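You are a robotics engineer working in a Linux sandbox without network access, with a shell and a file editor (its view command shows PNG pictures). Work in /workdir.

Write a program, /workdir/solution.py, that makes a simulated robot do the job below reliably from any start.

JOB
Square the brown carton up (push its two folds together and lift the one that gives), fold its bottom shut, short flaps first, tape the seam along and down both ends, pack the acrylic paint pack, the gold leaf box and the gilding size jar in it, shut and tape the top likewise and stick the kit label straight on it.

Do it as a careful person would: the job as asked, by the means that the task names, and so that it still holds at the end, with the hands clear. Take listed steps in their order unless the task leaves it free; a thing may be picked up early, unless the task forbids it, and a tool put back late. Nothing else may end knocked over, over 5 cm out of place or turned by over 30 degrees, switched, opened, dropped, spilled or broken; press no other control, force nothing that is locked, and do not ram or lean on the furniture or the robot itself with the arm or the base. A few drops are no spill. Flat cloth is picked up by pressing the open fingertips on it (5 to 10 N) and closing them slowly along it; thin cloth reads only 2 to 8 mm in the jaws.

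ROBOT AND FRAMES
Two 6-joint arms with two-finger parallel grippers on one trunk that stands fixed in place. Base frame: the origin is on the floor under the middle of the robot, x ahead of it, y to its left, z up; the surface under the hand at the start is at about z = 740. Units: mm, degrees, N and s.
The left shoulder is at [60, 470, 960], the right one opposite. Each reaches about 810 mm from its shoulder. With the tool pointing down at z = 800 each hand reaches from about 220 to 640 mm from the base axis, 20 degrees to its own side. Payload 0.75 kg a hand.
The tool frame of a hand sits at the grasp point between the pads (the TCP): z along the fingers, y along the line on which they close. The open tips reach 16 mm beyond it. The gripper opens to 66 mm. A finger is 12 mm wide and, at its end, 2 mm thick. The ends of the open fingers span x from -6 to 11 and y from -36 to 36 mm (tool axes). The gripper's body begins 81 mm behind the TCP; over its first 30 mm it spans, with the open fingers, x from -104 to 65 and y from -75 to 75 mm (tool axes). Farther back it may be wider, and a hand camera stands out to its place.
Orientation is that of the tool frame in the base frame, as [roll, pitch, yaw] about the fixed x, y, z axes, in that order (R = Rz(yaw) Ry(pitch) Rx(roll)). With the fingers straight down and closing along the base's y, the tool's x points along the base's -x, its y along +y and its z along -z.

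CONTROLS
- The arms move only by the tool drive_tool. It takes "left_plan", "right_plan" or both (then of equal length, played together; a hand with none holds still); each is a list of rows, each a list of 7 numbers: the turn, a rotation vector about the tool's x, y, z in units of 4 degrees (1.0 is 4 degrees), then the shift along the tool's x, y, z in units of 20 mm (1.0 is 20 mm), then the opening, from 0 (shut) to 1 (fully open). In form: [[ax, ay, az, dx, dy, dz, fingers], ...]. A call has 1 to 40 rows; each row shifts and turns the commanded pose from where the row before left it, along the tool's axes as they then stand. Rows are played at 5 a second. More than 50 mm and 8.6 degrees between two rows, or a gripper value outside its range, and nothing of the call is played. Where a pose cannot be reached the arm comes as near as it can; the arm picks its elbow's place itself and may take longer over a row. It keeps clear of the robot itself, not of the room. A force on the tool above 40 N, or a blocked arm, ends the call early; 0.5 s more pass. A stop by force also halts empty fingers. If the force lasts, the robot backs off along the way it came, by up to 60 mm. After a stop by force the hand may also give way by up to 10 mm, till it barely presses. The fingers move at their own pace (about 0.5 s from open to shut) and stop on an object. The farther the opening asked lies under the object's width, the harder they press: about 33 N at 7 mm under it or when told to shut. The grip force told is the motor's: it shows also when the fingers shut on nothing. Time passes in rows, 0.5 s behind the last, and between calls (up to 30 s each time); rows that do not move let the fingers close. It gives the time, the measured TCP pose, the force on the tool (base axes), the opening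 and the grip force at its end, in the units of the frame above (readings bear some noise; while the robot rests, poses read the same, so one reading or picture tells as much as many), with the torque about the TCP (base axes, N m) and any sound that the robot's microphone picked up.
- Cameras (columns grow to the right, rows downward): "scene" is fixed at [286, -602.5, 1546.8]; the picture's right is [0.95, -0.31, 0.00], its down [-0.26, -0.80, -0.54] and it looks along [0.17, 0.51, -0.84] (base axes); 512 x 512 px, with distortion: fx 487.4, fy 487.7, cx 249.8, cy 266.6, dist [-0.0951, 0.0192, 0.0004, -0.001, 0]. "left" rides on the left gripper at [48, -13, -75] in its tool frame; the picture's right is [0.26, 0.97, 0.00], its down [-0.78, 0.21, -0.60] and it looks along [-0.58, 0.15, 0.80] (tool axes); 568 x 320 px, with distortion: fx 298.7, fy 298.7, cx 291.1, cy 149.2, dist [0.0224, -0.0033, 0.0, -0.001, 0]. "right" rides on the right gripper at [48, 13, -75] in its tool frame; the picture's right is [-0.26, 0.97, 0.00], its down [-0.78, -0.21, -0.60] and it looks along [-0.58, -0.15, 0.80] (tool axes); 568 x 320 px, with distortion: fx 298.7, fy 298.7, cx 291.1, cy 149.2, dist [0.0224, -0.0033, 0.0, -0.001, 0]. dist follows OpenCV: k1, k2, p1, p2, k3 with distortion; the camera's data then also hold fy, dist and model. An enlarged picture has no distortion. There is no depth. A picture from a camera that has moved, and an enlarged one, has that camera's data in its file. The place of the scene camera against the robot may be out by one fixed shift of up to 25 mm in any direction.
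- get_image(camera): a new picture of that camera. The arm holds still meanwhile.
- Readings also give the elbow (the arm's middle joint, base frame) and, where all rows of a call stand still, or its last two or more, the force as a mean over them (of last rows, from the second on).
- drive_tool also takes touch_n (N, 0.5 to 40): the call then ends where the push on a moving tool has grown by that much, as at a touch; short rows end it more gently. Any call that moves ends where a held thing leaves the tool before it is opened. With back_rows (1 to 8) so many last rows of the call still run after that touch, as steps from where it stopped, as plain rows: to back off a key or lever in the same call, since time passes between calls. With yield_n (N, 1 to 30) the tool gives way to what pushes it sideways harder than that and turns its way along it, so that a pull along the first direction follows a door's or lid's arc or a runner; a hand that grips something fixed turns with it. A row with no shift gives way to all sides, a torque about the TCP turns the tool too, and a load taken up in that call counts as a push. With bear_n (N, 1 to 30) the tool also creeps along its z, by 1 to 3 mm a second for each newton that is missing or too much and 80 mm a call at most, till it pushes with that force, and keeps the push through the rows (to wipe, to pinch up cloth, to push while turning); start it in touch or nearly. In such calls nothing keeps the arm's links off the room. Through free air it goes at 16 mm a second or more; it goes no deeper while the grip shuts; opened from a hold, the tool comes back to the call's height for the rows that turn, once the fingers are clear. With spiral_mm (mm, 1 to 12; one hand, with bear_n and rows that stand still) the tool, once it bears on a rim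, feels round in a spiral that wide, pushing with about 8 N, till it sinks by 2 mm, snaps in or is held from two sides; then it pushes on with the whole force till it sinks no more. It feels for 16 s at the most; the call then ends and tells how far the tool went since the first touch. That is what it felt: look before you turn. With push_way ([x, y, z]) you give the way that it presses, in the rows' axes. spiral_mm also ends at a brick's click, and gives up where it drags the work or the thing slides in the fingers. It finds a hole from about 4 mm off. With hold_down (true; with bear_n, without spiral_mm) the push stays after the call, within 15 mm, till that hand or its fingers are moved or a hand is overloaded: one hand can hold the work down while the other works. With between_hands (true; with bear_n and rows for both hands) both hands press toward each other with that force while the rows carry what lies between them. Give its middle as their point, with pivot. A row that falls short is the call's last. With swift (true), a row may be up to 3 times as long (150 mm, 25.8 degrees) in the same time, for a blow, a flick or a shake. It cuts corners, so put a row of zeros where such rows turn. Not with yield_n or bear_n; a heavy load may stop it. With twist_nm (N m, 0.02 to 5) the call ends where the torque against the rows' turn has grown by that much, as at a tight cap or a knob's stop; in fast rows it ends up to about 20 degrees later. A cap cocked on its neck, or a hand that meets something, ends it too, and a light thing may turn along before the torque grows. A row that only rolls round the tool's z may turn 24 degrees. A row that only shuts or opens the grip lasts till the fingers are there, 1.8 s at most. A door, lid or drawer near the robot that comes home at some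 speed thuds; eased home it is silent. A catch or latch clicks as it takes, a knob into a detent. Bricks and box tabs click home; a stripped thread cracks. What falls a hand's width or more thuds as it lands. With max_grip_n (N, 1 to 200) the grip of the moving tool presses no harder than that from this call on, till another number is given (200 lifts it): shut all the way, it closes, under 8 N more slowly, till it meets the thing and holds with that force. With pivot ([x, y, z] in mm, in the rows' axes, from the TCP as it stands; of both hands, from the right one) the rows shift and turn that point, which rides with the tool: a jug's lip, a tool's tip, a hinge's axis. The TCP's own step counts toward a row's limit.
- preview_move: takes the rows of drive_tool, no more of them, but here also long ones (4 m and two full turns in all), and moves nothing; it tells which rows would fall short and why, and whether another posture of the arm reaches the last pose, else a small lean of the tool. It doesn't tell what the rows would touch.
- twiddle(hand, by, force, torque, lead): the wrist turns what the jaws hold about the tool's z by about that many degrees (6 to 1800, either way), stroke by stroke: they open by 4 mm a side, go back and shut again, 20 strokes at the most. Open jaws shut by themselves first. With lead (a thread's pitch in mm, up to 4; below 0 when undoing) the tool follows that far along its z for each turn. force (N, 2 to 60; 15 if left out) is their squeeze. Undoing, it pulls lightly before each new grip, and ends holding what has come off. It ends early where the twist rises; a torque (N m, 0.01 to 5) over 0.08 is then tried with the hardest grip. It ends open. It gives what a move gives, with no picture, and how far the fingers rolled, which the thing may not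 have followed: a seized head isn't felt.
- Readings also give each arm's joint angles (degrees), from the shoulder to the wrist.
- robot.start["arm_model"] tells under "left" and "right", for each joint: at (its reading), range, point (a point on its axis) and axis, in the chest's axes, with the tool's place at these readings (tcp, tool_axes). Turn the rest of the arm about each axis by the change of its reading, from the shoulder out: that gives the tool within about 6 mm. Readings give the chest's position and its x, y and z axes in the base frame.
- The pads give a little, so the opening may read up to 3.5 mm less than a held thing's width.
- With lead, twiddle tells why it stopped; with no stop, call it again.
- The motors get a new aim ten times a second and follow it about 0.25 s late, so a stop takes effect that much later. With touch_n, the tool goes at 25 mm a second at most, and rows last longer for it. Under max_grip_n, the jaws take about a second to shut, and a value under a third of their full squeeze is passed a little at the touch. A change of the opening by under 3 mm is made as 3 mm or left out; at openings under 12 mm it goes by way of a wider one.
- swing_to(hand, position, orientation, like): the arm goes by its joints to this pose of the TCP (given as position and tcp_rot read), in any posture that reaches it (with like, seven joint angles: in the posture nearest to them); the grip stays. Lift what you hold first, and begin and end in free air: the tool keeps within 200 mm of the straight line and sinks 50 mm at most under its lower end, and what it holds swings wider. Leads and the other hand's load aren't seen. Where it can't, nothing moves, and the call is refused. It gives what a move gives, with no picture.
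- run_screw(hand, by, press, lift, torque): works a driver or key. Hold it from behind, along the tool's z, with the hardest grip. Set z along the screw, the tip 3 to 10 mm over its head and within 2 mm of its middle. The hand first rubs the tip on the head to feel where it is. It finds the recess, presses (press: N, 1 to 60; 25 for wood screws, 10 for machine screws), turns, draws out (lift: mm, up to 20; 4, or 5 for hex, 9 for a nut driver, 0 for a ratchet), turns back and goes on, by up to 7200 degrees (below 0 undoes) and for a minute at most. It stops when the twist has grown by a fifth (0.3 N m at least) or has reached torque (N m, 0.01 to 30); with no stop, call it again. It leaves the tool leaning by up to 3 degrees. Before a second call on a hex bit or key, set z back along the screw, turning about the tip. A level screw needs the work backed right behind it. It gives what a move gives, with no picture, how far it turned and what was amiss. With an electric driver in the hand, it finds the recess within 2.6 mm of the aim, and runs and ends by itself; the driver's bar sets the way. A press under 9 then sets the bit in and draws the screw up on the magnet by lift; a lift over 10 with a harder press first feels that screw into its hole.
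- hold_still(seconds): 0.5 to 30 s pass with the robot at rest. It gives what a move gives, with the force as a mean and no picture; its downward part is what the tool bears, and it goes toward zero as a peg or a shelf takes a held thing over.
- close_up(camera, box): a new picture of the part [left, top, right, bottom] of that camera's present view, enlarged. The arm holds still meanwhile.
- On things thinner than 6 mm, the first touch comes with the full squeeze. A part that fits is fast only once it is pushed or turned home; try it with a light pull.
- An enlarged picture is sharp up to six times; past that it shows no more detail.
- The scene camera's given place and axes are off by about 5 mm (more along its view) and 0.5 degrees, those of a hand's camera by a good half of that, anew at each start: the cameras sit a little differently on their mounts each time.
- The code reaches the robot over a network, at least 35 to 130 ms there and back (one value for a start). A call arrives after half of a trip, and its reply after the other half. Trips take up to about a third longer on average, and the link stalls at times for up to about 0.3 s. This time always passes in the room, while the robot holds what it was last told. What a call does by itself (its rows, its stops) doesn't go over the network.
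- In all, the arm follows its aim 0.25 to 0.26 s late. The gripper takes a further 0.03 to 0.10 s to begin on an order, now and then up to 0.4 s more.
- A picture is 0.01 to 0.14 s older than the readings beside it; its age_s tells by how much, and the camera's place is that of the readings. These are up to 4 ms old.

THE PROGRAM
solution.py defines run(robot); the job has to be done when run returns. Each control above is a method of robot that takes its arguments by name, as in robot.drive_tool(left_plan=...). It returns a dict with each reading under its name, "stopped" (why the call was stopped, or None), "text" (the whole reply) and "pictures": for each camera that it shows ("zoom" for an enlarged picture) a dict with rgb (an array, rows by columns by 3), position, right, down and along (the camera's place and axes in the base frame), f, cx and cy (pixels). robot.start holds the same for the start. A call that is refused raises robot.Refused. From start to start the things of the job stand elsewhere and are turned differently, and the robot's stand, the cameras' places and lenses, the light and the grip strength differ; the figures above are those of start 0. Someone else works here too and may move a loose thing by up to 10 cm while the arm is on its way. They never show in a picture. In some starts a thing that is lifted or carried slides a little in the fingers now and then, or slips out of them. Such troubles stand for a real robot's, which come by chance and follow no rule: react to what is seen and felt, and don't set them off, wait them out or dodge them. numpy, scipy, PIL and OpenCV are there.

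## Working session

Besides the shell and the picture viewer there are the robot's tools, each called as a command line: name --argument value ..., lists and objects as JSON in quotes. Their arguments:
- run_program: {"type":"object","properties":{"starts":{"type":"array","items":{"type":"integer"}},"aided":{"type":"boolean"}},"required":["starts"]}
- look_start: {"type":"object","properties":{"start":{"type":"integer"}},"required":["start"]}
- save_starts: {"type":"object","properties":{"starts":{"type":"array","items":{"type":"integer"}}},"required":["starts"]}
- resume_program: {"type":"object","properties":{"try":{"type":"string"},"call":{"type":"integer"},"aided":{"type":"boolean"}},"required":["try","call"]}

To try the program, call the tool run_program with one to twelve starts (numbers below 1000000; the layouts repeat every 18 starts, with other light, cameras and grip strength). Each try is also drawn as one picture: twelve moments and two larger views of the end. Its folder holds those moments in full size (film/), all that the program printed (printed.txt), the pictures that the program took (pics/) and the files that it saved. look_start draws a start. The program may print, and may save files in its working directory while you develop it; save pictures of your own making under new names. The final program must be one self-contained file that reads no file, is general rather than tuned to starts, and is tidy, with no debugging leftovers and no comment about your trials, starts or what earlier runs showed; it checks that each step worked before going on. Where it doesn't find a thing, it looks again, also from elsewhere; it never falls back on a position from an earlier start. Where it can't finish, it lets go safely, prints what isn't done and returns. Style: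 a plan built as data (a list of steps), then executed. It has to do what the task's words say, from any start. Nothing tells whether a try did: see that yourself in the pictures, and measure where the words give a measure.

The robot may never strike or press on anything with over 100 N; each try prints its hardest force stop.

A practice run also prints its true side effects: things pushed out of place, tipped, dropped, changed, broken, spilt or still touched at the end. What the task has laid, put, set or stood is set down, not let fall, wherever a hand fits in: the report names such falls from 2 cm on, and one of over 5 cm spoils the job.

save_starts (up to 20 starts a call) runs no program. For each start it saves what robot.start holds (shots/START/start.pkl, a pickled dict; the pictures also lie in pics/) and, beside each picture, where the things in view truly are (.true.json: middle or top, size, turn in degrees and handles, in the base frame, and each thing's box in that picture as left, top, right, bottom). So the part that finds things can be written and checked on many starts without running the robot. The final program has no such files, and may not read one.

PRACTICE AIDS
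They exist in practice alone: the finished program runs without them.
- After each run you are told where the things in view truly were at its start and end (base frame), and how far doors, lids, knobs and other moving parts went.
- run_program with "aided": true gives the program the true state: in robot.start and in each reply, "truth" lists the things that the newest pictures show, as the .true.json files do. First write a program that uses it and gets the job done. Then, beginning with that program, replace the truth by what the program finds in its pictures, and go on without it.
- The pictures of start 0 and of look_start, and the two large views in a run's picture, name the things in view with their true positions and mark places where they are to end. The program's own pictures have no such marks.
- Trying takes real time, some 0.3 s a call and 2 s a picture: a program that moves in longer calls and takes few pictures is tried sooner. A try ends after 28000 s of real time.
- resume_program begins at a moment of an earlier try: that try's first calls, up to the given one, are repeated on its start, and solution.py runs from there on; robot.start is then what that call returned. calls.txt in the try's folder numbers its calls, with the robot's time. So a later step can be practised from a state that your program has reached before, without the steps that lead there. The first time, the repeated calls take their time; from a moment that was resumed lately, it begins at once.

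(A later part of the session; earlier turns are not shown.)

```bash
cd /workdir; sed -n 560,1130p src/s5_steps.py
```

```text
    def legs(end, dip):
        first = min(carton.flaps[0, LEFT if end > 0 else RIGHT], 0)

        def key(angle, radius, force=0, out=0, up=0, rows=1):
            flap = carton.pose @ shift(end * LENGTH / 2, 15, SHORT_HINGE) @ rot_y(-end * angle)
            done = np.clip((angle - 30) / 80, 0, 1)
            pose = carton.pose @ rot_x(-5 * done) @ aim(90 + 90 * end, dip + (64 - dip) * done, 90 * end)
            pose[:3, 3] = place(flap, (end * (5.5 + out), 0, radius)) + up * Z
            return Key(pose, 0, -end * force * flap[:3, 0], rows=rows)

        return {"near": [key(first, 60, out=25 - first, up=40), key(first, 60, out=22)],
                "fold": [key(*point, rows=3) for point in ((first, 60), (first / 2, 60), *way)],
                "leave": [key(angle, radius, out=3, rows=2) for angle, radius, _ in way[:3:-1]]
                + [key(45, 60, out=70)]}

    room = work_room(job.scene)
    return Move(tuple(best_track(arm, (legs(arm.side, dip) for dip in (40, 50, 58)), room)
                      for arm in job.rig.arms))


def fold_short_flaps(job):
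    carton = job.scene.carton
    move = job.reach(carton, lambda: short_flap_move(job, carton), "fold the short flaps")
    job.play("fold", *move.tracks)
    job.scene.carton = carton.with_flaps((LEFT, RIGHT), SHORT_REST)
    job.rig.wait(20)
    job.play("leave", *move.tracks)


def top_of(carton):
    return carton.pose @ shift(z=LONG_HINGE)


# How steeply a hand takes a flap, and which way up. A steep hand on the near flap would bar the far one.
FLAP_STYLES = list(itertools.product((28, 45, 60), (180, 0)))
NEAR_STYLES = list(itertools.product((28, 20, 33), (0, 180)))


def flap_grip(pose, side, angle, pitch, roll):
    """The hand on a long flap's side edge: on the near flap from the left (side 1) or on the far
    one from the right (side -1)."""
    return (pose @ shift(0, side * WIDTH / 2, LONG_HINGE) @ rot_x(side * angle)
            @ shift(side * 84, side * CARD / 2, 52) @ aim(90 + 90 * side, pitch, roll))


def long_flap_legs(carton, side, last, pitch, roll, from_above):
    first = carton.flaps[0, NEAR if side > 0 else FAR]

    def key(angle, grip, out=0, up=0, **how):
        return Key(shift(z=up) @ flap_grip(carton.pose, side, angle, pitch, roll) @ back(out), grip, **how)

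    return {"near": [key(first, .5, *((0, off - 5) if from_above else (off, 0))) for off in (55, 40)],
            "in": [key(first, .5, pace=10)],
            "shut": [key(first, 0), key(first, 0, rows=5)],
            "fold": [key(angle, 0) for angle in np.linspace(first, last, 18)[1:]],
            "leave": [key(last, .22, rows=3), key(last, .22, 55)]}


def closing_move(job, carton):
    """Tracks to hold the short flaps, fold the near and the far flap and cover both."""
    top, room = top_of(carton), work_room(job.scene)

    def holding(up, press=0, dip=90, **how):
        return Key(top @ shift(0, -25, up) @ aim(-90, dip), 1, -press * Z, **how)

    def covering(across, up, press=0, grip=1, rows=4):
        return Key(top @ shift(62, across, up) @ aim(168, 48), grip, -press * Z, rows=rows)

    above = holding(100, dip=72)
    hold = {"near": [above, holding(35)], "press": [holding(-9, 2, pace=8)],
            "leave": [holding(35, pace=15), above]}
    cover = {"near": [covering(10, 100), covering(10, 75, rows=1)],
             "catch": [covering(10, 52), covering(10, 38, 1), covering(8, 27, 2, .94)],
             "press": [covering(6, 12, 5, .84), covering(3, 6, 14, .76), covering(0, 9, 32, .76, 5)]}
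    near, far = (first_fair(Track(arm, long_flap_legs(carton, arm.side, last, *style, from_above), room)
                            for style in styles for from_above in (False, True))
                 for arm, last, styles in ((job.left, 76, NEAR_STYLES), (job.right, 66, FLAP_STYLES)))
    return Move((Track(job.right, hold, room), near, far, Track(job.left, cover, room)))


def check_pinch(*arms):
    require(all(1 < arm.width < 6 for arm in arms), "the jaws have missed a flap")


def fold_long_flaps(job):
    """The left hand stays on the flaps, which would spring open without it."""
    scene = job.scene

    def fold(track, wall, angle):
        job.play("in", track)
        job.play("shut", track, max_grip_n=HARDEST)
        check_pinch(track.arm)
        job.play("fold", track)
        scene.carton = scene.carton.with_flaps([wall], angle)

    def plan():
        """Long flaps that lean in already keep the short ones down."""
        tracks = closing_move(job, scene.carton).tracks
        return Move(tracks[1:] if scene.carton.flaps[0, [NEAR, FAR]].max() > 25 else tracks)

    def anew(index):
        """Folding shifts the carton, so each further track is planned after a glance."""
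        job.eyes.update(scene.carton)
        track = feasible(closing_move(job, scene.carton).tracks[index], "fold the long flaps", AT_A_PINCH)
        job.approach(track)
        return track

    *holds, near, _, _ = job.reach(scene.carton, plan, "fold the long flaps").tracks
    job.holds_flaps = True
    for hold in holds:
        job.play("press", hold)
    fold(near, NEAR, 76)
    scene.carton = scene.carton.with_flaps((LEFT, RIGHT), 88)
    for hold in holds:
        job.play("leave", hold)
    far = anew(2)
    fold(far, FAR, 66)
    job.play("leave", near)
    scene.carton = scene.carton.with_flaps([NEAR], SPRUNG)
    cover = anew(3)
    job.play("catch", cover)
    job.play("leave", far)
    job.play("press", cover)
    scene.carton = scene.carton.with_flaps(range(4), 90)


def cover_flaps(job):
    """Set the left hand on flaps that are shut."""
    cover = feasible(closing_move(job, job.scene.carton).tracks[-1], "hold the flaps down")
    job.approach(cover)
    job.play("catch", cover)
    job.play("press", cover)


SPREAD, SPREAD_REST = -70.0, -32.0


def spread_move(job, carton, walls):
    """The hands push two opposite flaps outward from within, one against the other."""
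    angles = np.linspace(0, SPREAD, 8)

    def legs(side, wall, dip, roll):
        def key(angle, force=0, off=0, up=0, **how):
            flap = carton.with_flaps([wall], angle).boxes()[3 * wall + 1].pose
            pose = carton.pose @ aim(90 + 90 * side, dip, roll)
            pose[:3, 3] = place(flap, (0, CARD / 2 + 6 + off, 15)) + up * Z
            return Key(pose, 0, -force * flap[:3, 1], **how)

        clear = 14 + FLAP * sin(max(0, carton.flaps[0, wall]))
        return {"near": [key(0, off=clear, up=70), key(0, off=clear)],
                "spread": [key(angle, min(7, -angle / 7), rows=3) for angle in angles],
                "leave": [key(angle, off=3, rows=2) for angle in angles[:2:-1]]
                + [key(angles[3], off=12, up=70)]}

    room = work_room(job.scene)
    styles = ((62, 0), (62, 180)) if NEAR in walls else ((78, 90), (78, -90))
    return Move(tuple(best_track(arm, (legs(arm.side, wall, *style) for style in styles), room)
                      for arm, wall in zip(job.rig.arms, walls)),
                tuple(carton.with_flaps(walls, angle) for angle in angles[::2])).heeding(room)


def spread_flaps(job, walls):
    carton = job.scene.carton
    move = job.reach(carton, lambda: spread_move(job, carton, walls), "spread the flaps")
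    job.play("spread", *move.tracks)
    job.scene.carton = carton.with_flaps(walls, SPREAD_REST)
    job.rig.wait(5)
    job.play("leave", *move.tracks)


# ---------------------------------------------------------------------------- taping

# Angles between fingers and handle: for taping, and once the gun has sagged against the palm.
GUN_DIPS, SAGGED_DIP = (45.0, 50.0, 55.0), 33.0
TAB = 36.0      # how far down each end the roller goes


def gun_grip(dip):
    """The hand in the gun's frame. The pads' middle is on the handle's axis, or else the gun
    would swivel whenever it yields in the jaws."""
    return shift(-40, -18, 0) @ aim(0, dip, 180) @ shift(z=PADS)


def gun_grasp(arm, dip):
    sagged, gun = invert(gun_grip(SAGGED_DIP)), invert(gun_grip(dip))
    load = Load(np.vstack([place_balls(each, GUN_BALLS) for each in (sagged, gun)]),
                GUN_WEIGHT, place(gun, (5, -10, 0)), place(gun, ROLLER))
    return Grasp(arm, gun_grip(dip), 21.8, .55, HARDEST, load)


def stroke_legs(carton, dip, bite):
    """The gun's nose is laid against the near wall, which undoes any sag. The roller then goes up
    the right end, along the seam and down the left end, and the gun tips forward to cut the tape.

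    The gun yields in the jaws, so the roller is aimed `bite` deep into the ends; at the left end,
    the yielding takes it lower and nearer than it is aimed.
    """
    top, corner = top_of(carton) @ shift(z=CARD / 2), LENGTH / 2 + CARD
    side, grip, sag = corner + ROLLER_RADIUS, gun_grip(dip), 3.2 * (dip - SAGGED_DIP)

    def key(along, up, slant, push=0, press=0, across=0, aside=0, **how):
        gun = top @ shift(along, across, up) @ rot_y(-slant) @ rot_x(-90) @ shift(*-ROLLER)
        return Key(gun @ grip, 0, top[:3, :3] @ (push, -aside, -press), **how)

    def seating(off, up=-20, along=-80, **how):
        return key(along, up, -85, across=WIDTH / 2 + CARD + GUN_HEIGHT + ROLLER[2] + off, **how)

    def left_end(slant, push=5, away=-bite):
        blade = (rot_y(-slant) @ rot_x(-90))[0, :3] @ (BLADE - ROLLER)
        up = np.interp(slant, (-155, -120), (18, 10)) - TAB
        return key(corner + max(ROLLER_RADIUS, -blade) + away, up, slant, -push, across=-6, pace=3)

    rising = bite + 5 - side
    return {
        "near": [seating(sag + 20, 30), seating(sag + 12)],
        "seat": [seating(0, aside=1, pace=6), seating(0, aside=1, rows=3)],
        "round": [seating(20), seating(20, along=-side - 35), key(-side - 35, -30, -85, across=40),
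                  key(-side - 20, -TAB, -85)],
        "start": [key(-side, -TAB, -85, pace=6), key(rising, -TAB, -85, 8, rows=6),
                  key(rising, -6, -90, 8, pace=4)]
        + [key(along - corner, up, -90, push, press, rows=2) for along, up, push, press in (
            (0, 8, 3, 0), (1, 18, 2, 0), (3, 28, 1, 0), (14, 26, 0, 0), (23, 15, 0, 8))]
        + [key(-50, ROLLER_RADIUS, -89, 1, 8, pace=6), key(0, ROLLER_RADIUS, -94, 0, 8, pace=8)],
        "finish": [key(30, ROLLER_RADIUS, -95, 2, 8, pace=8)]
        + [key(*point, pace=4) for point in (
            (corner - 4, ROLLER_RADIUS, -130, 2, 5), (corner + 8, 11, -136, 2, 4), (side + 6, 2, -142, 1, 2),
            (side + 4, -6, -146, 0, 2), (side - bite, -10, -155, -5, 2, -6))]
        + [left_end(slant) for slant in range(-155, -117, 3)],
        "leave": [left_end(-118, 0, 40)._replace(pace=8), key(side + 45, 20, -115)]}


def stroke_move(job, carton):
    scene = job.scene

    def option(dip):
        grasp = gun_grasp(job.right, dip)
        load = replace(grasp.load, balls=place_balls(invert(grasp.pose), GUN_BALLS))
        return Move((Track(job.right, stroke_legs(carton, dip, 7 + 3 * (job.retries % 2)),
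                           scene.room(scene.carton, scene.gun, *scene.items), load=load),), grasp=grasp), dip

    return best_of(map(option, GUN_DIPS), lambda pair: min(2 * pair[0].spare, AMPLE))


def steadying_track(job, carton):
    """The left hand holds the carton down, off to the side where the gun will pass."""
    def legs(toward, dip):
        def key(up, press=0, **how):
            return Key(top_of(carton) @ shift(60, -58, up) @ aim(toward, dip), 0, -press * Z, **how)

        return {"near": [key(40), key(30)], "press": [key(9), key(9, 26, rows=5)],
                "leave": [key(9, rows=3), key(40)]}

    return first_fair(Track(job.left, legs(*style), work_room(job.scene))
                      for style in ((122, 37), (130, 37), (138, 39), (140, 46)))


def sealing_move(job, carton):
    """All that it takes to shut and tape the carton where it stands, to rate the place."""
    tracks = closing_move(job, carton).tracks + short_flap_move(job, carton).tracks
    if Move(tracks).spare > 0:
        turned = carton.pose @ rot_z(-5)
        tracks += (steadying_track(job, carton.at(turned)),
                   *stroke_move(job, carton.at(shift(5, 15) @ turned))[0].tracks)
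    return Move(tracks, (carton,)).heeding(work_room(job.scene))


def tape_shows(job, arm):
    """Whether tape shows along the arm's half of the seam and down its end of the carton."""
    top, end = top_of(job.scene.carton), arm.side * (LENGTH / 2 + CARD)
    stations = [(end, -12), (end, -30)] + [(arm.side * along, CARD / 2) for along in (10, 50, 90)]
    points = place(top, [(x, y + dy, z) for x, z in stations for y in (0, -52, 52)
                         for dy in (-5, 0, 5)]).reshape(-1, 3, 3, 3)
    found = np.zeros(len(stations), bool)
    for picture in job.eyes.inspect(arm, place(top, (end, 0, -15)), top[:3, :3] @ (arm.side, 0, .7)):
        warmth = picture.warmth(points).mean(-1)
        found |= warmth[:, 0] > np.fmax(warmth[:, 1], warmth[:, 2]) + .12
        if found.all():
            return True
    return False


def take_gun(job, most):
    """Pick up the gun with at most that angle between fingers and handle."""
    gun = job.scene.gun

    def option(dip):
        grasp = gun_grasp(job.right, dip)
        handle = shift(*origin(grasp.pose))
        askew = (gun.pose @ handle @ rot_z(turn) @ invert(handle) for turn in (0, 6, -6, 12, -12))
        return Move((pick_track(grasp, askew, job.scene.room(gun), 100),), grasp=grasp)

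    move = job.reach(gun, lambda: best_of(map(option, (most, 44, 41))), "take the tape gun", hands=1)
    job.pick_up(gun, move.grasp, move.tracks[0])


def tape_seam(job):
    scene, arm = job.scene, job.right
    if job.left.is_free:
        cover_flaps(job)
        job.eyes.update(scene.carton)
    move, dip = stroke_move(job, scene.carton)
    stroke, grip = feasible(move, "tape the seam").tracks[0], move.grasp.pose
    planned_for = scene.carton.pose

    def corrected(end):
        """The stroke, moved by as much as the gun has slid in the jaws and that end of the carton has shifted."""
        job.check_hold()
        job.eyes.update(scene.carton)
        roller = place(job.eyes.in_hand(scene.gun, arm, grip).thing.pose, ROLLER)
        slide = roller - place(arm.pose @ invert(grip), ROLLER)
        require(np.linalg.norm(slide) < 40, "the tape gun sits askew in the jaws")
        spot = end * LENGTH / 2 * X
        return stroke.shifted(place(scene.carton.pose, spot) - place(planned_for, spot) - slide)

    take_gun(job, dip)
    job.approach(stroke)
    job.check_hold()
    job.play("seat", stroke)
    job.play("round", stroke)
    job.rig.settle(arm)
    job.play("start", corrected(-1))
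    job.holds_flaps = False
    job.draw_back(job.left)
    steady = feasible(steadying_track(job, scene.carton), "hold the carton", AT_A_PINCH)
    job.approach(steady)
    job.play("press", steady)
    finish = corrected(1)
    job.play("finish", finish)
    job.play("leave", finish)
    job.put_back()
    job.play("leave", steady)


def return_gun(job):
    """A gun that has slipped out of the hand is taken back to its place."""
    if job.scene.gun.name in job.homes:
        take_gun(job, GUN_DIPS[-1])
        job.put_back()


def tow_to_sealing(job):
    """While spread flaps bar the carton's ends, it is drawn along by its long flaps."""
    carton, mover = job.scene.carton, lift_move
    if carton.flaps[0, [LEFT, RIGHT]].min() < -12:
        carton, mover = carton.with_flaps((NEAR, FAR), -8), tow_move
    relocate(job, mover, [carton.moved_to(*p) for p in sealing_places(job.scene)], sealing_move,
             "shut and tape the carton")


# ---------------------------------------------------------------------------- the items

ITEM_GRIP, ITEM_BITE = 10.0, 14.0       # squeeze, and how far the fingertips reach down the sides
SNUG = 6.0      # how much nearer to other things than a hand an item may come


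def item_grasps(arm, item, turns=(0,), tilts=(0, 14, -14, 26, -26)):
    """Ways to hold the item with the jaws across its width."""
    points = item.box(np.eye(4)).dots(28)
    room_along = (item.size[0] - item.size[1]) / 3
    for tilt, turn, along in itertools.product(tilts, turns, sorted({0, room_along, -room_along}, key=abs)):
        grip = shift(along, 0, item.size[2] - ITEM_BITE) @ aim(turn, 90 - tilt)
        held = place(invert(grip), points)
        yield Grasp(arm, grip, item.size[1] - 1, 1.0, ITEM_GRIP, Load(as_balls(held, -SNUG), 1.0, held.mean(0)))


def item_pick(item, grasp, room):
    """The best way to the item. A round one may be taken from any side; any one may be taken a
    little askew, as it rocks into line with the jaws."""
    turns, held = (0, 180) if item.turns else range(0, 360, 30), shift(*origin(grasp.pose))
    poses = (item.pose @ rot_z(turn) @ held @ rot_x(lean) @ invert(held) for lean in (0, 8, -8) for turn in turns)
    return pick_track(grasp, poses, room)


def move_item(job, item, plan, what):
    """Pick the item up and set it down, as the two tracks of the plan have it; returns its pose."""
    move = job.reach(item, plan, what, hands=1)
    job.pick_up(item, move.grasp, move.tracks[0])
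    return job.set_down(move.tracks[1])


def free_poses(scene, item, moves):
    """Poses on the left of the table in which the item is easy to take and out of the moves' way."""
    obstacles = scene.room(item).boxes
    for y, x, turn in itertools.product(np.arange(scene.left_edge - 38, 100, -25),
                                        np.arange(scene.near_edge + 40, 580, 25), (0, 180, 90, 270)):
        pose = shift(x, y, TABLE) @ rot_z(turn)
        foot = as_balls(item.box(pose).dots(20))
        if (foot[:, 0].min() > scene.near_edge + 12 and foot[:, 1].max() < scene.left_edge - 10
                and gaps(foot, obstacles) > 30 and not any(move.touches(item.at(pose)) for move in moves)):
            yield pose


def aside_move(job, item, moves):
    def option(grasp):
        move = Move((item_pick(item, grasp, job.scene.room(item)),), grasp=grasp)
        if move.spare <= 0:
            return move
        put = best_of(put_track(grasp, pose, job.scene.room(item)) for pose in free_poses(job.scene, item, moves))
        return move._replace(tracks=move.tracks + (put,)) if put else move._replace(limit=0)

    return best_of(map(option, item_grasps(job.left, item, tilts=(0, 14, -14, 26, -26, 40, -40))), patience=3)


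def set_aside(job, items, moves):
    """Move one of the items to a free spot."""
    item = best_of(items, lambda each: aside_move(job, each, moves).spare)
    pose = move_item(job, item, lambda: aside_move(job, item, moves), f"set the {item.name} aside")
    item.pose = shift(*pose[:2, 3], TABLE) @ rot_z(heading(pose))
    job.eyes.find(item)


def slot_puts(job, carton, item, slots):
    """Grasps, and tracks that set the item down in one of the slots, leaning away from the end wall."""
    packed = job.scene.packed_boxes(carton)
    above_floor = [panel for i, panel in enumerate(carton.boxes()) if i % 3 < 2]
    room = Room(job.scene.boxes(carton, item) + above_floor + packed)
    slots = [slot for slot in slots if gaps(as_balls(item.box(carton.pose @ slot).dots(20)), packed) > 0]
    for lean, grasp, slot in itertools.product((9, 14), item_grasps(job.left, item, (0, 180)), slots):
        edge = math.copysign(item.size[1] / 2, slot[0, 3])
        leaning = slot @ shift(y=edge) @ rot_x(-math.copysign(lean, edge)) @ shift(y=-edge)
        yield grasp, put_track(grasp, carton.pose @ leaning, room, clear=140)


def stowing_move(job, carton, item):
    """The best way to take the item and set it into the carton."""
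    room = Room(job.scene.boxes(carton, item) + carton.boxes())

    def option(grasp, put):
        return Move((item_pick(item, grasp, room), put) if put.spare > 0 else (put,), grasp=grasp)

    return best_of(itertools.starmap(option, slot_puts(job, carton, item, item.slots)))


def packing_move(job, carton):
    """All that it takes to spread the flaps and reach every slot, to rate the place."""
    moves = [spread_move(job, carton, walls) for walls in ((NEAR, FAR), (LEFT, RIGHT))]
    spread = carton.with_flaps(range(4), SPREAD_REST)
    move = Move(sum((m.tracks for m in moves), ()), (carton.with_flaps(range(4), SPREAD),),
                min(m.limit for m in moves), cramps=lambda item: stowing_move(job, spread, item).spare < 1)
    for item in job.scene.loose_items():
        if move.spare > 0:
            put = best_of((track for _, track in slot_puts(job, spread, item, item.slots[-1:])), patience=0)
            move = move._replace(limit=min(move.limit, AMPLE if put.spare > 2 else put.spare - 1))
    return move


def pack_item(job, index):
    item, carton = job.scene.items[index], job.scene.carton
    if item.pose is None:
        job.eyes.discover([item])
        item.slot = None
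    job.eyes.rest(job.right, origin(carton.pose))
    if stowing_move(job, carton, item).spare <= 0:
        set_aside(job, [item], [])
    item.settle_in(carton, move_item(job, item, lambda: stowing_move(job, carton, item), f"pack the {item.name}"))


def item_shows(job, item):
    """Whether the item's top, and not the carton's floor, shows in its slot."""
    top = job.scene.carton.pose @ item.slot @ shift(z=item.size[2])
    shares = np.linspace(-.25, .25, 5)
    points = place(top, [(x, y, 0) for x in shares * item.size[0] for y in shares * item.size[1]])
    return any((picture.shares("card", points[None]) < .5).mean() > .3
               for picture in job.eyes.inspect(job.left, origin(top), Z))


# ---------------------------------------------------------------------------- the label

LABEL_BITE, LABEL_ACROSS = 14.0, 31.0


def peeling_legs(feeder, pinch):
    def key(ahead, up, grip=0, dip=22, **how):
        return Key(feeder @ shift(LABEL_EDGE + LABEL_BITE + ahead, 0, FEEDER_HEIGHT + up)
                   @ rot_y(dip) @ pinch, grip, **how)

    return {"near": [key(-60, 60, .45), key(-35, 8, .45)], "in": [key(0, 3, .45, pace=8)],
            "shut": [key(0, 5), key(0, 5, rows=5)],
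            "peel": [key(6, 16, dip=34, pace=4), key(18, 40, dip=45, pace=4),
                     key(36, 78, dip=45, pace=4), key(36, 130, dip=45, pace=8)]}


def laying_legs(spot, pinch):
    """The label's far end touches first; the hand then comes down in an arc about that end."""
    free = LABEL_LENGTH - LABEL_BITE - 2

    def key(angle, grip=0, out=0, up=0, **how):
        tip = shift(LABEL_LENGTH / 2 - free * cos(angle) - out, 0, free * sin(angle) + up)
        return Key(spot @ tip @ rot_y(28) @ pinch, grip, **how)

    return {"near": [key(41, up=50), key(41, up=18)],
            "lay": [key(41, pace=3)] + [key(angle, rows=2) for angle in range(35, 4, -5)],
            "leave": [key(5, .2, up=6, rows=4), key(5, .2, 22, 6, pace=3), key(5, .2, 60, 40)]}


def dabbing_legs(spot, dip):
    def dab(along):
        def key(up, press=0, **how):
            return Key(spot @ shift(along, 0, up) @ aim(180, dip), .6, -press * Z, **how)

        return [key(25), key(5, pace=8), key(5, 12, rows=4), key(5, rows=2), key(25), key(60)]

    first = dab(42)
    return {"near": [first[5], first[0]], "press": first[1:3],
            "dab": first[3:5] + [key for along in (14, -14, -42) for key in dab(along)[:5]]
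            + dab(-42)[5:]}


def label_spot(carton):
    return top_of(carton) @ shift(0, LABEL_ACROSS, CARD / 2) @ rot_z(180)


def label_move(job, carton):
    scene, spot = job.scene, label_spot(carton)
    room, by_feeder = work_room(scene), Room(scene.boxes(carton, scene.feeder) + carton.boxes())
    sheet = np.array([(x, y, 0) for x in (0, 50, 100) for y in (-38, 38)], float)
    dab = best_track(job.right, (dabbing_legs(spot, dip) for dip in (58, 50, 68)), room)

    def option(pinch):
        return Move((Track(job.left, peeling_legs(scene.feeder.pose, pinch), by_feeder),
                     Track(job.left, laying_legs(spot, pinch), room,
                           load=Load(as_balls(place(invert(pinch), sheet), 10))), dab), (carton,))

    return best_of(option(aim(skew, 0, roll)) for skew in (0, -15, 15, -30, -45, -60) for roll in (90, -90))


def make_room_for_label(job):
    scene = job.scene
    job.eyes.find(scene.feeder)
    if label_move(job, scene.carton).spare < 2:
        places = itertools.product((-170, -200, -130, -230), (0, -30, 30), (126, 115))
        relocate(job, lift_move, [scene.carton.moved_to(max(370, scene.near_edge + 100) + x, y, toward)
                                  for y, x, toward in places], label_move, "get at the label")


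def label_skew(job):
    """By how many degrees the label on the carton is turned; None if there is none."""
    label = Thing("kit label", [LABEL], pose=label_spot(job.scene.carton))
    for picture in job.eyes.inspect(job.left, origin(label.pose), Z):
        result = fit([picture], lambda values: label.varied(values).boxes(), label.spread,
                     (30, 20, 12, 7, 4, 3), BACKDROP)
        if result.sure:
            return result.values[2]


def stick_label(job):
    require(not job.retries or label_skew(job) is None, "the label is on, but askew")
    peel, lay, dab = job.reach(
        job.scene.feeder, lambda: label_move(job, job.scene.carton), "stick the label on", hands=1).tracks
    job.play("in", peel)
    job.play("shut", peel, max_grip_n=HARDEST)
    job.play("peel", peel)
    job.left.load = lay.load
    job.approach(lay)
    job.play("lay", lay)
    job.left.load = Load()
    job.approach(dab)
    job.play("press", dab)
    job.play("leave", lay)
    job.play("dab", dab)


def clear_hands(job):
    for arm in job.rig.arms:
        job.eyes.rest(arm, origin(job.scene.carton.pose))
```

```bash
cd /workdir; cat src/s3_world.py; cat src/dev_log.py; cat src/build.sh; cat /tmp/st.sh
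```

```text
# ---------------------------------------------------------------------------- the things

TABLE = 740.0
LENGTH, WIDTH, CARD, FLAP = 210.0, 150.0, 3.5, 76.0
LONG_HINGE, SHORT_HINGE = 50.5, 47.0            # from the carton's middle
LONG_FLAP, SHORT_FLAP = 204.0, 142.0
FAR, LEFT, NEAR, RIGHT = range(4)               # the walls of a carton that stands
FLAT, AJAR = 2.0, 7.0                           # angles between the walls of the carton
SPRUNG = 45.0                                   # to which a folded long flap springs back

ROBOT_BOXES = [box_between((-260, -640, 700), (195, 640, 835))] + [
    box_between((-20, y - 80, 835), (140, y + 80, 990)) for y in (-470, 470)]
# Till the table has been looked over: anything low in front, anything tall at the back.
UNSEEN = [box_between((200, -800, 0), (900, 600, 860)), box_between((620, -800, 0), (900, 600, 1100))]

# The label sticks out of the feeder toward its -x.
LABEL_LENGTH, LABEL_WIDTH, LABEL_EDGE, FEEDER_HEIGHT = 114.0, 76.0, -83.0, 75.0
LABEL = Box(shift(), vec(LABEL_LENGTH / 2, LABEL_WIDTH / 2, .2), "white")
FEEDER = [LABEL.moved(shift(LABEL_EDGE + LABEL_LENGTH / 2, 0, FEEDER_HEIGHT)),
          box_between((-59, -60, 0), (59, 60, FEEDER_HEIGHT - .5))]

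LEAFLET = [box_between((0, -210, 0), (2, 210, 297), "white").moved(rot_y(27.5)),
           box_between((10, -210, 0), (193, 210, 5))]

# The tape gun's frame: x from the handle to the roller, z along the roll's axle.
GUN_HEIGHT, GUN_WEIGHT = 29.0, 4.0
ROLL, ROLLER, BLADE = vec(36.5, 10, 0), vec(141, -50, 1), vec(129.5, -23.5, 1)
ROLLER_RADIUS = 12.5
GUN = [drum(ROLL, 36, 52, "red"), drum(ROLL, 52, 49, "orange"),
       box_between((-151, -27.5, -16), (-25, -8, 16), "red"), box_between((80, -63, -29), (154, -15, 29))]
GUN_BALLS = np.array(
    [(*(ROLL + 28 * vec(cos(a), sin(a), 0)), 31) for a in range(0, 360, 45)]
    + [(x, -18, 0, 20) for x in range(-138, -20, 28)]
    + [(x, y, z, 14) for x, y in ((141, -50), (122, -32), (100, -35)) for z in (-15, 15)], float)


@dataclass
class Thing:
    """A rigid thing. It has no pose till it is found, nor while it is held or packed."""
    name: str
    shape: list
    grain: float = 9.0          # steps in which to search for it
    turns: float = 180.0        # how far from its usual heading it can look different
    height: float = 0.0         # of its frame over the table
    pose: np.ndarray = None

    @property
    def spread(self):
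        return vec(15, 15, 10 if self.turns else 0)

    def boxes(self):
        return [] if self.pose is None else [box.moved(self.pose) for box in self.shape]

    def at(self, pose):
        return replace(self, pose=pose)

    def varied(self, values):
        return self.at(shift(*values[:2]) @ self.pose @ rot_z(values[2]))

    def rivals(self):
        """Other shapes that the thing may have where it is."""
        return []

    def postures(self):
        """The ways in which it may rest on the table."""
        return [self if self.pose is not None else self.at(shift(z=TABLE + self.height))]


@dataclass
class Item(Thing):
    """A thing to pack; its frame is at the middle of its foot, x along its length."""
    across: float = 0.0         # how far from the carton's seam it goes, toward the near wall
    slot: np.ndarray = None     # its pose in the carton, once it is packed

    @classmethod
    def sized(cls, name, size, colour, across, is_round=False):
        box = Box(shift(z=size[2] / 2), vec(*size) / 2, colour, is_round)
        return cls(name, [box], turns=0 if is_round else 90, across=across)

    @property
    def size(self):
        return 2 * self.shape[0].half

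    @property
    def slots(self):
        """Its poses in the left and the right half of the carton."""
        return [shift(along, self.across, CARD / 2 - SHORT_HINGE) @ rot_z(90) for along in (41, -41)]

    def settle_in(self, carton, pose):
        """Count the item as packed, in the slot that is nearest to that pose."""
        spot = origin(invert(carton.pose) @ pose)
        self.pose, self.slot = None, min(self.slots, key=lambda slot: np.linalg.norm(origin(slot) - spot))

    def box(self, pose=None):
        return self.shape[0].moved(self.pose if pose is None else pose)


@dataclass
class Carton:
    """The pose is at the carton's middle, x along the long walls and z along the folds.

    flaps[0] are the flaps at the +z end and flaps[1] the others, each angle counted inward from
    its wall's plane. Of a carton that stands, z points up and x to the left; of one that lies,
    y points up.
    """
    pose: np.ndarray
    shear: float = 90.0
    flaps: np.ndarray = field(default_factory=lambda: np.zeros((2, 4)))
    name, grain, turns = "carton", 14.0, 45.0

    @classmethod
    def lying(cls, base, shear):
        """On a long wall whose middle is at `base` on the table, +z toward the base's -x."""
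        across = vec(cos(shear), sin(shear), 0) * WIDTH / 2
        return cls(base @ shift(z=CARD) @ rot_z(-90) @ rot_x(90) @ shift(*across), shear)

    @property
    def base(self):
        return self.pose @ invert(Carton.lying(np.eye(4), self.shear).pose)

    @property
    def stands(self):
        return abs(self.pose[2, 2]) > .7

    @property
    def stands_on_bottom(self):
        return self.stands and self.flaps[1].min() > 60

    def is_under(self, point):
        return (np.abs(place(invert(self.pose), point)[:2]) < (LENGTH / 2, WIDTH / 2)).all()

    @property
    def spread(self):
        """How far a look may correct the place, the heading, the shear and each flap."""
        if self.shear < AJAR:
            return np.r_[15, 15, 8, np.zeros(9)]
        loose = (self.flaps < 60) * (vec(12, 1.5) if self.stands else vec(4, 4))[:, None]
        return np.r_[15, 15, 8, 4, loose.ravel()]

    def at(self, pose):
        return replace(self, pose=pose)

    def varied(self, values):
        shear = self.shear + values[3]
        if self.stands:
            pose = shift(*values[:2]) @ self.pose @ rot_z(values[2])
        else:
            pose = Carton.lying(shift(*values[:2]) @ self.base @ rot_z(values[2]), shear).pose
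        return Carton(pose, shear, self.flaps + values[4:].reshape(2, 4))

    def rivals(self):
        if not self.stands:
            return [Carton.lying(self.base, shear) for shear in (FLAT, *range(12, 125, 13))
                    if abs(shear - self.shear) > 6 and self.flaps.max() < 45]
        free = [[NEAR], [FAR], [NEAR, FAR]] + [[LEFT], [RIGHT]] * bool(self.flaps[0, [NEAR, FAR]].max() < 30)
        return [self.with_flaps(walls, angle) for walls in free for angle in (-30, 5, SPRUNG, 90)
                if np.abs(angle - self.flaps[0, walls]).min() > 20]

    def postures(self):
        """As it is believed to be, sheared otherwise, or as it was before its last quarter turn."""
        unturned = self.tipped(-90).moved_to(*origin(self.pose)[:2], heading(self.pose)).upright()
        return [self] + ([] if self.stands else self.rivals()[:8:2]) + [unturned] * bool(self.shear > 60)

    def moved_to(self, x, y, toward):
        """The carton on the table at that place, its left end pointing toward that azimuth."""
        height = WIDTH / 2 + CARD
        if self.stands:
            height = LONG_HINGE + (CARD / 2 if self.upright().flaps[1].min() > 45 else FLAP)
        turned = rot_z(wrap(toward - heading(self.pose), 180))[:3, :3] @ self.pose[:3, :3]
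        pose = shift(x, y, TABLE + height)
        pose[:3, :3] = turned
        return self.at(pose)

    def tipped(self, angle=90):
        """Turned so that what is uppermost goes away from the robot."""
        return self.at(self.pose @ rot_x(angle * np.sign(self.pose[1, 0])))

    def with_flaps(self, walls, angle):
        flaps = self.flaps.copy()
        flaps[0, list(walls)] = angle
        return replace(self, flaps=flaps)

    def sprung(self):
        return self.with_flaps((NEAR, FAR), np.minimum(self.flaps[0, [NEAR, FAR]], SPRUNG))

    def upright(self):
        """The same carton; if it stands, described with z upward and x to the left."""
        carton = self
        if not carton.stands:
            return carton
        if carton.pose[2, 2] < 0:
            carton = Carton(carton.pose @ rot_x(180), 180 - carton.shear,
                            carton.flaps[::-1, [NEAR, LEFT, FAR, RIGHT]])
        if abs(wrap(heading(carton.pose) - 105)) > 90:
            carton = Carton(carton.pose @ rot_z(180), carton.shear, np.roll(carton.flaps, 2, 1))
        return carton

    def boxes(self):
        """For each wall: the wall, its flap at +z and its flap at -z."""
        along, across = X * LENGTH / 2, vec(cos(self.shear), sin(self.shear), 0) * WIDTH / 2
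        sides = ((-across, 0), (along, self.shear), (across, 180), (-along, self.shear + 180))
        panels = []
        for wall, (middle, direction) in enumerate(sides):
            width, hinge, flap = ((WIDTH, SHORT_HINGE, SHORT_FLAP) if wall % 2
                                  else (LENGTH, LONG_HINGE, LONG_FLAP))
            plane = self.pose @ shift(*middle) @ rot_z(direction) @ shift(y=-CARD / 2)
            panels.append(Box(plane, vec(width / 2, CARD / 2, hinge), "card"))
            for end, angle in zip((1, -1), self.flaps[:, wall]):
                pose = plane @ shift(z=end * hinge) @ rot_x(-end * angle) @ shift(z=end * FLAP / 2)
                panels.append(Box(pose, vec(flap, CARD, FLAP) / 2, "card"))
        return panels


class Room:
    """What the arms must keep off. Outside of routes, fingers and loads may reach the table.

    Loose boxes can be moved out of the way, so coming near them only leaves less to spare.
    """

    def __init__(self, boxes, loose=()):
        self.boxes, self.loose = ROBOT_BOXES + boxes, loose

    def loose_gaps(self, balls):
        return np.maximum(gaps(balls, self.loose), IN_THE_WAY) - 5

    def gaps(self, balls, strict=False):
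        low = balls[..., FIRST_FOREARM_BALL:None if strict else FIRST_FINGER_BALL, :]
        balls = balls[..., FIRST_FOREARM_BALL:, :]
        return np.min([gaps(balls, self.boxes), self.loose_gaps(balls),
                       (low[..., 2] - low[..., 3]).min(-1) - TABLE], 0)


class Scene:
    """Where the things are believed to be."""

    def __init__(self):
        self.carton = None
        self.items = [Item.sized("acrylic paint pack", (110, 52, 28), "green", 0),
                      Item.sized("gold leaf box", (85, 50, 32), "glossy", 28),
                      Item.sized("gilding size jar", (48, 48, 41), "pale", -45, is_round=True)]
        self.gun = Thing("tape gun", GUN, turns=80, height=GUN_HEIGHT)
        self.feeder = Thing("label feeder", FEEDER, turns=60)
        self.leaflet = Thing("leaflet", LEAFLET, grain=20, turns=20)
        self.unseen = UNSEEN
        self.near_edge, self.left_edge = 200.0, 500.0       # of the table

    @property
    def table(self):
        return box_between((self.near_edge, self.left_edge - 1300, TABLE - 20),
                           (self.near_edge + 700, self.left_edge, TABLE), "table")

    def things(self):
        return [thing for thing in (self.carton, self.gun, self.feeder, self.leaflet, *self.items)
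                if thing is not None and thing.pose is not None]

    def loose_items(self):
        return [item for item in self.items if item.pose is not None]

    def packed_boxes(self, carton):
        return [item.box(carton.pose @ item.slot) for item in self.items if item.slot is not None]

    def boxes(self, *but):
        left_out = [thing.name for thing in but]
        return [box for thing in self.things() if thing.name not in left_out for box in thing.boxes()]

    def room(self, *but):
        return Room(self.unseen + self.boxes(*but))




# ---- logging and checkpoints
CFG = json.load(open('/workdir/src/cfg.json'))
STRENGTH={}; T0=time.time(); LOGF = open('log.txt','w'); NCALL=[0]; LAST={}; TRUTH={}
def log(*a): LOGF.write(' '.join(map(str,a))+'\n'); LOGF.flush()
_call=Rig.call
def call(self,control,**k):
    if NCALL[0]==CFG.get('calls'): NCALL[0]+=1; raise Enough()
    NCALL[0]+=1; r=_call(self,control,**k); LAST.update(r)
    for h in('left','right'): STRENGTH[h]=max(STRENGTH.get(h,0),r.get(h+'_grip_force',0))
    for t in r.get('truth') or []:
        if r.get('pictures'): TRUTH[t['name']]=FRESH[t['name']]=t
    for l in r['text'].split('\n'):
        if l.startswith('heard'): log('     ',l)
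    if r.get('stopped'): log('      STOP',r['stopped'])
    return r
Rig.call=call
def status(a):
    e=invert(a.target)@a.pose
    return f"{a.name[0]} {origin(a.pose).round().astype(int)} e{origin(a.pose)-origin(a.target)} r{np.linalg.norm(turn_of(e)):.1f} F{np.round(LAST.get(a.name+'_force',[0])).astype(int)} w{a.width:.1f}"+(f' q{a.joints.round().astype(int)} dq{(a.joints-a.row[:6]).round().astype(int)}' if CFG.get('q') else '')
_play=Rig.play
def play(self,*legs,**o):
    if legs[0].name in CFG.get('split',[]) and len(legs[0].stretches)>CFG.get('chunk',1):
        k=CFG.get('chunk',1)
        for i in range(0,len(legs[0].stretches),k):
            play(self,*(l._replace(stretches=l.stretches[i:i+k]) for l in legs),**o)
        return
    try: _play(self,*legs,**o)
    finally:
        if legs[0].name not in CFG.get('mute',['near','leave','in','shut','open','above','up']): log(f"  {NCALL[0]:4d} {legs[0].name:8s}",' | '.join(status(l.arm) for l in legs))
    if legs[0].name in CFG.get('snap',[]) : snap(self,legs[0].name)
Rig.play=play
def snap(rig,tag):
    if 'zoom' in CFG and tag not in('carton','items'): r=rig.call('close_up',camera='scene',box=CFG['zoom']); im=r['pictures']['zoom']
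    else: r=rig.call('get_image',camera='scene'); im=r['pictures']['scene']
    cv2.imwrite(f'snap_{NCALL[0]:04d}_{tag}.jpg',im['rgb'][...,::-1])
    if r.get('truth'):
        c=true_carton(r['truth'])
        if rig.right.load.weight==GUN_WEIGHT: log('       gun',true_roller(r['truth']))
        log('       true',*([[t['centre'],t.get('yaw'),t.get('tilt')] for t in r['truth'] if t['name'] in CFG['watch']] if 'watch' in CFG else [show(c) if c else None]))
        for a in rig.arms:
            for t in r['truth']:
                if a.load.weight and t['name'] in CFG.get('watch',[]) and 'carton' not in t['name']: log('       in hand',place(invert(a.pose),place(GAUGE[0],t['centre'])))
    for h in CFG.get('hands',[]): cv2.imwrite(f'snap_{NCALL[0]:04d}_{tag}_{h}.jpg',rig.call('get_image',camera=h)['pictures'][h]['rgb'][...,::-1])
    return r
_swing=Rig.swing
def swing(self,arm,j):
    if np.abs(arm.joints[:3]-j[:3]).max()>.1 and abs(abs(j[4])-BENT)>.01: log('      swing',arm.name,arm.joints,j)
    _swing(self,arm,j)
Rig.swing=swing
def enc(v):
    if isinstance(v,(Carton,Thing)): return ('@',type(v).__name__,{k:enc(x) for k,x in v.__dict__.items()})
    if isinstance(v,Box): return ('@','Box',v._asdict())
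    if isinstance(v,list): return [enc(x) for x in v]
    return v
def dec(v):
    if isinstance(v,tuple) and v and isinstance(v[0],str) and v[0]=='@': return globals()[v[1]](**{k:dec(x) for k,x in v[2].items() if k!='spot'})
    if isinstance(v,list): return [dec(x) for x in v]
    return v
def cameras(E): return [E.fixed,*E.hands.values()]
def state(job):
    arms={a.name:{k:(v.__dict__ if k=='load' else v) for k,v in a.__dict__.items()} for a in job.rig.arms}
    return dict(n=NCALL[0],arms=arms,scene={k:enc(v) for k,v in job.scene.__dict__.items()},cams=[(c.error,c.mount,c.table_tone) for c in cameras(job.eyes)],truth=TRUTH,gauge=GAUGE[0])
def save_state(job,name): pickle.dump(state(job),open(name,'wb'))
def load_state(job,name):
    S=pickle.load(open(name,'rb')); NCALL[0]=S['n']; TRUTH.update(S['truth']); GAUGE[0]=S['gauge']
    for a in job.rig.arms:
        for k,v in S['arms'][a.name].items(): setattr(a,k,Load(**v) if k=='load' else v)
    for k,v in S['scene'].items(): setattr(job.scene,k,dec(v))
    for a,b in zip(job.scene.items,Scene().items): a.across=b.across
    for c,v in zip(cameras(job.eyes),S['cams']): c.error,c.mount,c.table_tone=v
GAUGE=[np.eye(4)]; FRESH={}
def versus(thing):
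    if thing.pose is None: return 'none'
    if isinstance(thing,Carton):
        t=true_carton(FRESH.values())
        if t is None: return show(thing)
        t=t.at(GAUGE[0]@t.pose); return show(thing)+'\n             true '+show(t)
    n={'tape gun':'red tape gun','label feeder':'kit label'}.get(thing.name,thing.name); c=origin(thing.boxes()[0].pose if n=='kit label' else thing.pose); s=f'{thing.name} {c[:2]} {heading(thing.pose):.0f}'
    t=FRESH.get(n)
    if t and n!='leaflet': s+=f" err {(c-place(GAUGE[0],t['centre']))[:2]} {wrap(heading(thing.pose)-t['yaw']-90*(n=='kit label')-heading(GAUGE[0]),180) if thing.turns else 0:.1f}"
    return s
FITS=[]; SHOTS=[]
_P=Picture.__init__
def _pinit(s,camera,shot,body):
    _P(s,camera,shot,body); s.shot=shot; s.n=NCALL[0]; SHOTS[:]=[shot]
    if CFG.get('rec'): pickle.dump(dict(cam=camera.name,shot=shot,body=body,read=s.read),open(f'p{NCALL[0]:04d}.pkl','wb'))
Picture.__init__=_pinit
_refine=Eyes.refine
def refine(s,thing,pictures,*a,**k):
    r=_refine(s,thing,pictures,*a,**k); FITS[:]=[f for f in FITS if f[1] is pictures]+[(r,pictures,s.surroundings(thing))]; return r
Eyes.refine=refine
def spy(name):
    old=getattr(Eyes,name)
    def new(s,thing,*a,**k):
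        FITS.clear(); FRESH.clear(); n=NCALL[0]; r='raised'
        try: r=old(s,thing,*a,**k); return r
        finally:
            if FITS:
                last=[f for f in FITS if f[1] is FITS[-1][1]]; b=max(last,key=lambda f:f[0].fit.score); f=b[0].fit
                log(f'    {n:4d} {name} {r} [{f.matched}/{f.shown} d{f.doubt:.1f} n{len(FITS)} p{len(b[1])}]',versus(thing))
                cv2.imwrite(f'look_{n:04d}_{name}.jpg',strip([draw(p,b[0].thing.boxes(),b[2]) for p in b[1][-4:]]))
    setattr(Eyes,name,new)
spy('find'); spy('confirm'); spy('update')
JOB=[]
_ji=Job.__init__
def ji(s,r): _ji(s,r); JOB.append(s)
Job.__init__=ji
def seam_frame(): return invert(top_of(JOB[0].scene.carton)@shift(z=CARD/2))
def true_roller(truth):
    for t in truth:
        if 'tape gun' in t['name']:
            f=lambda p: place(seam_frame(),place(GAUGE[0],p)); c,h=f(t['centre']),f(t['handles'][0])
            s2=azimuth((c-h)[[0,2]])+np.degrees(math.atan2(17.5,93)); r=c[[0,2]]+141*vec(cos(s2),sin(s2))-50*vec(sin(s2),-cos(s2))
            return f'true slant {s2:.0f} roller [{r[0]:.0f} {c[1]+1.5*(c[1]-h[1]):.0f} {r[1]:.0f}]'
_ih=Eyes.in_hand
def in_hand(s,thing,arm,grip):
    FRESH.clear(); n=NCALL[0]; g=s.glance; P=[]; s.glance=lambda *a:(P.extend(g(*a)),P)[1]
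    r=_ih(s,thing,arm,grip); del s.glance; F=seam_frame()
    log(f'    {n:4d} in_hand [{r.fit.matched}/{r.fit.shown} p{len(P)}]',r.fit.values,'nominal',place(F@arm.pose@invert(grip),ROLLER).round(),'seen',place(F@r.thing.pose,ROLLER).round(),true_roller(FRESH.values()))
    cv2.imwrite(f'look_{n:04d}_inhand.jpg',strip([draw(p,r.thing.boxes(),BACKDROP) for p in P]))
    return r
Eyes.in_hand=in_hand
def told(name):
    old=globals()[name]
    def new(job,*a): n=NCALL[0]; r=old(job,*a); log(f'    {n:4d} {name} {r} ({NCALL[0]-n} calls)'); cv2.imwrite(f'look_{n:04d}_{name}.jpg',SHOTS[-1]['rgb'][...,::-1]); return r
    globals()[name]=new
told('tape_shows'); told('item_shows'); told('label_skew')
_survey=Eyes.survey
def survey(s):
    _survey(s); FRESH.update(TRUTH); t=true_carton(TRUTH.values())
    if t: GAUGE[0]=s.scene.carton.pose@invert(tidy(t).pose)
    log('    edges',s.scene.near_edge,s.scene.left_edge,'gauge',place(GAUGE[0],(400,-100,740))-(400,-100,740),f'{heading(GAUGE[0]):.1f}','offs',*(a.offsets for a in s.rig.arms))
    for th in s.scene.things(): log('      ',versus(th).split('\n')[0])
Eyes.survey=survey
_cal=Eyes.calibrate
def calibrate(s,*a): r=_cal(s,*a); f=_refine(s,r,a[1]).fit; log('    calibrated',f.matched,f.shown,len(a[1])); return r
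Eyes.calibrate=calibrate
class Enough(Exception): pass
def run(robot):
    import traceback,builtins
    first=CFG.get('first',0)
    if CFG.get('from'): robot.start['pictures']=pickle.load(open(f"/workdir/runs/{CFG['from']}/start.pkl",'rb'))['pictures']
    pickle.dump(dict(robot.start),open('start.pkl','wb'))
    job=Job(robot); count=[0]
    if CFG.get('from'): load_state(job,f"/workdir/runs/{CFG['from']}/ck{first:02d}.pkl")
    def say(*a):
        log('!!',*a); builtins.print(*a)
        if 'Setback' in a[0]:
            if not isinstance(sys.exc_info()[1],Trouble): log(traceback.format_exc(limit=-4))
            snap(job.rig,'setback'); count[0]+=1
            if count[0]>CFG.get('setbacks',99): raise Enough()
    globals()['print']=say
    def wrapped(i,step):
        def do(job): log(f'== {i} {step.name} (call {NCALL[0]}, t {LAST.get("time",0):.0f}, real {time.time()-T0:.0f})'); step.do(job)
        def check(job):
            r=step.check(job)
            if r and not os.path.exists(f'ck{i+1:02d}.pkl'): save_state(job,f'ck{i+1:02d}.pkl')
            return r
        return step._replace(do=do,check=check)
    try:
        plan=[wrapped(i,s) for i,s in enumerate(PLAN)][first:CFG.get('upto',99)]
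        for step in work_through(job,plan): print('Not done:',step.name)
        if 'experiment' in globals(): experiment(job)
        log('end',NCALL[0],STRENGTH,f'real {time.time()-T0:.0f}'); save_state(job,'ck99.pkl')
    except Enough: log('enough')
    except Exception:
        log(traceback.format_exc(limit=-4)); snap(job.rig,'fail')
#!/bin/bash
# build.sh 'json cfg' extra files...
cd /workdir/src; echo "$1" > cfg.json; shift
cat s1_geom.py s2_arm.py s3_world.py s4_*.py s5_*.py s6_main.py dev_common.py dev_log.py "$@" > ../solution.py
python -m py_compile ../solution.py
python - <<'P'
import json,pickle
c=json.load(open('cfg.json'))
if c.get('from'): print('resume',c['from'],pickle.load(open(f"/workdir/runs/{c['from']}/ck{c['first']:02d}.pkl",'rb'))['n'])
P
#!/bin/bash
# st.sh RUN step-regex : compact log of the steps whose header matches
awk -v p="^== ($2) " '/^==/{on=($0 ~ p)} on' /workdir/runs/$1/log.txt | grep -v "heard: rip$\|confirm True\|${X:-zzzz}" | awk '/^             true/{ if (last ~ /find|confirm|update/ && T) print; last=""; next } {last=$0; print}' T=$T | sed 's/  */ /g; s/\. / /g; s/\.\]/]/g; s/\[ /[/g; s/ \]/]/g; s/, real [0-9]*//' | cut -c1-${W:-150}
```

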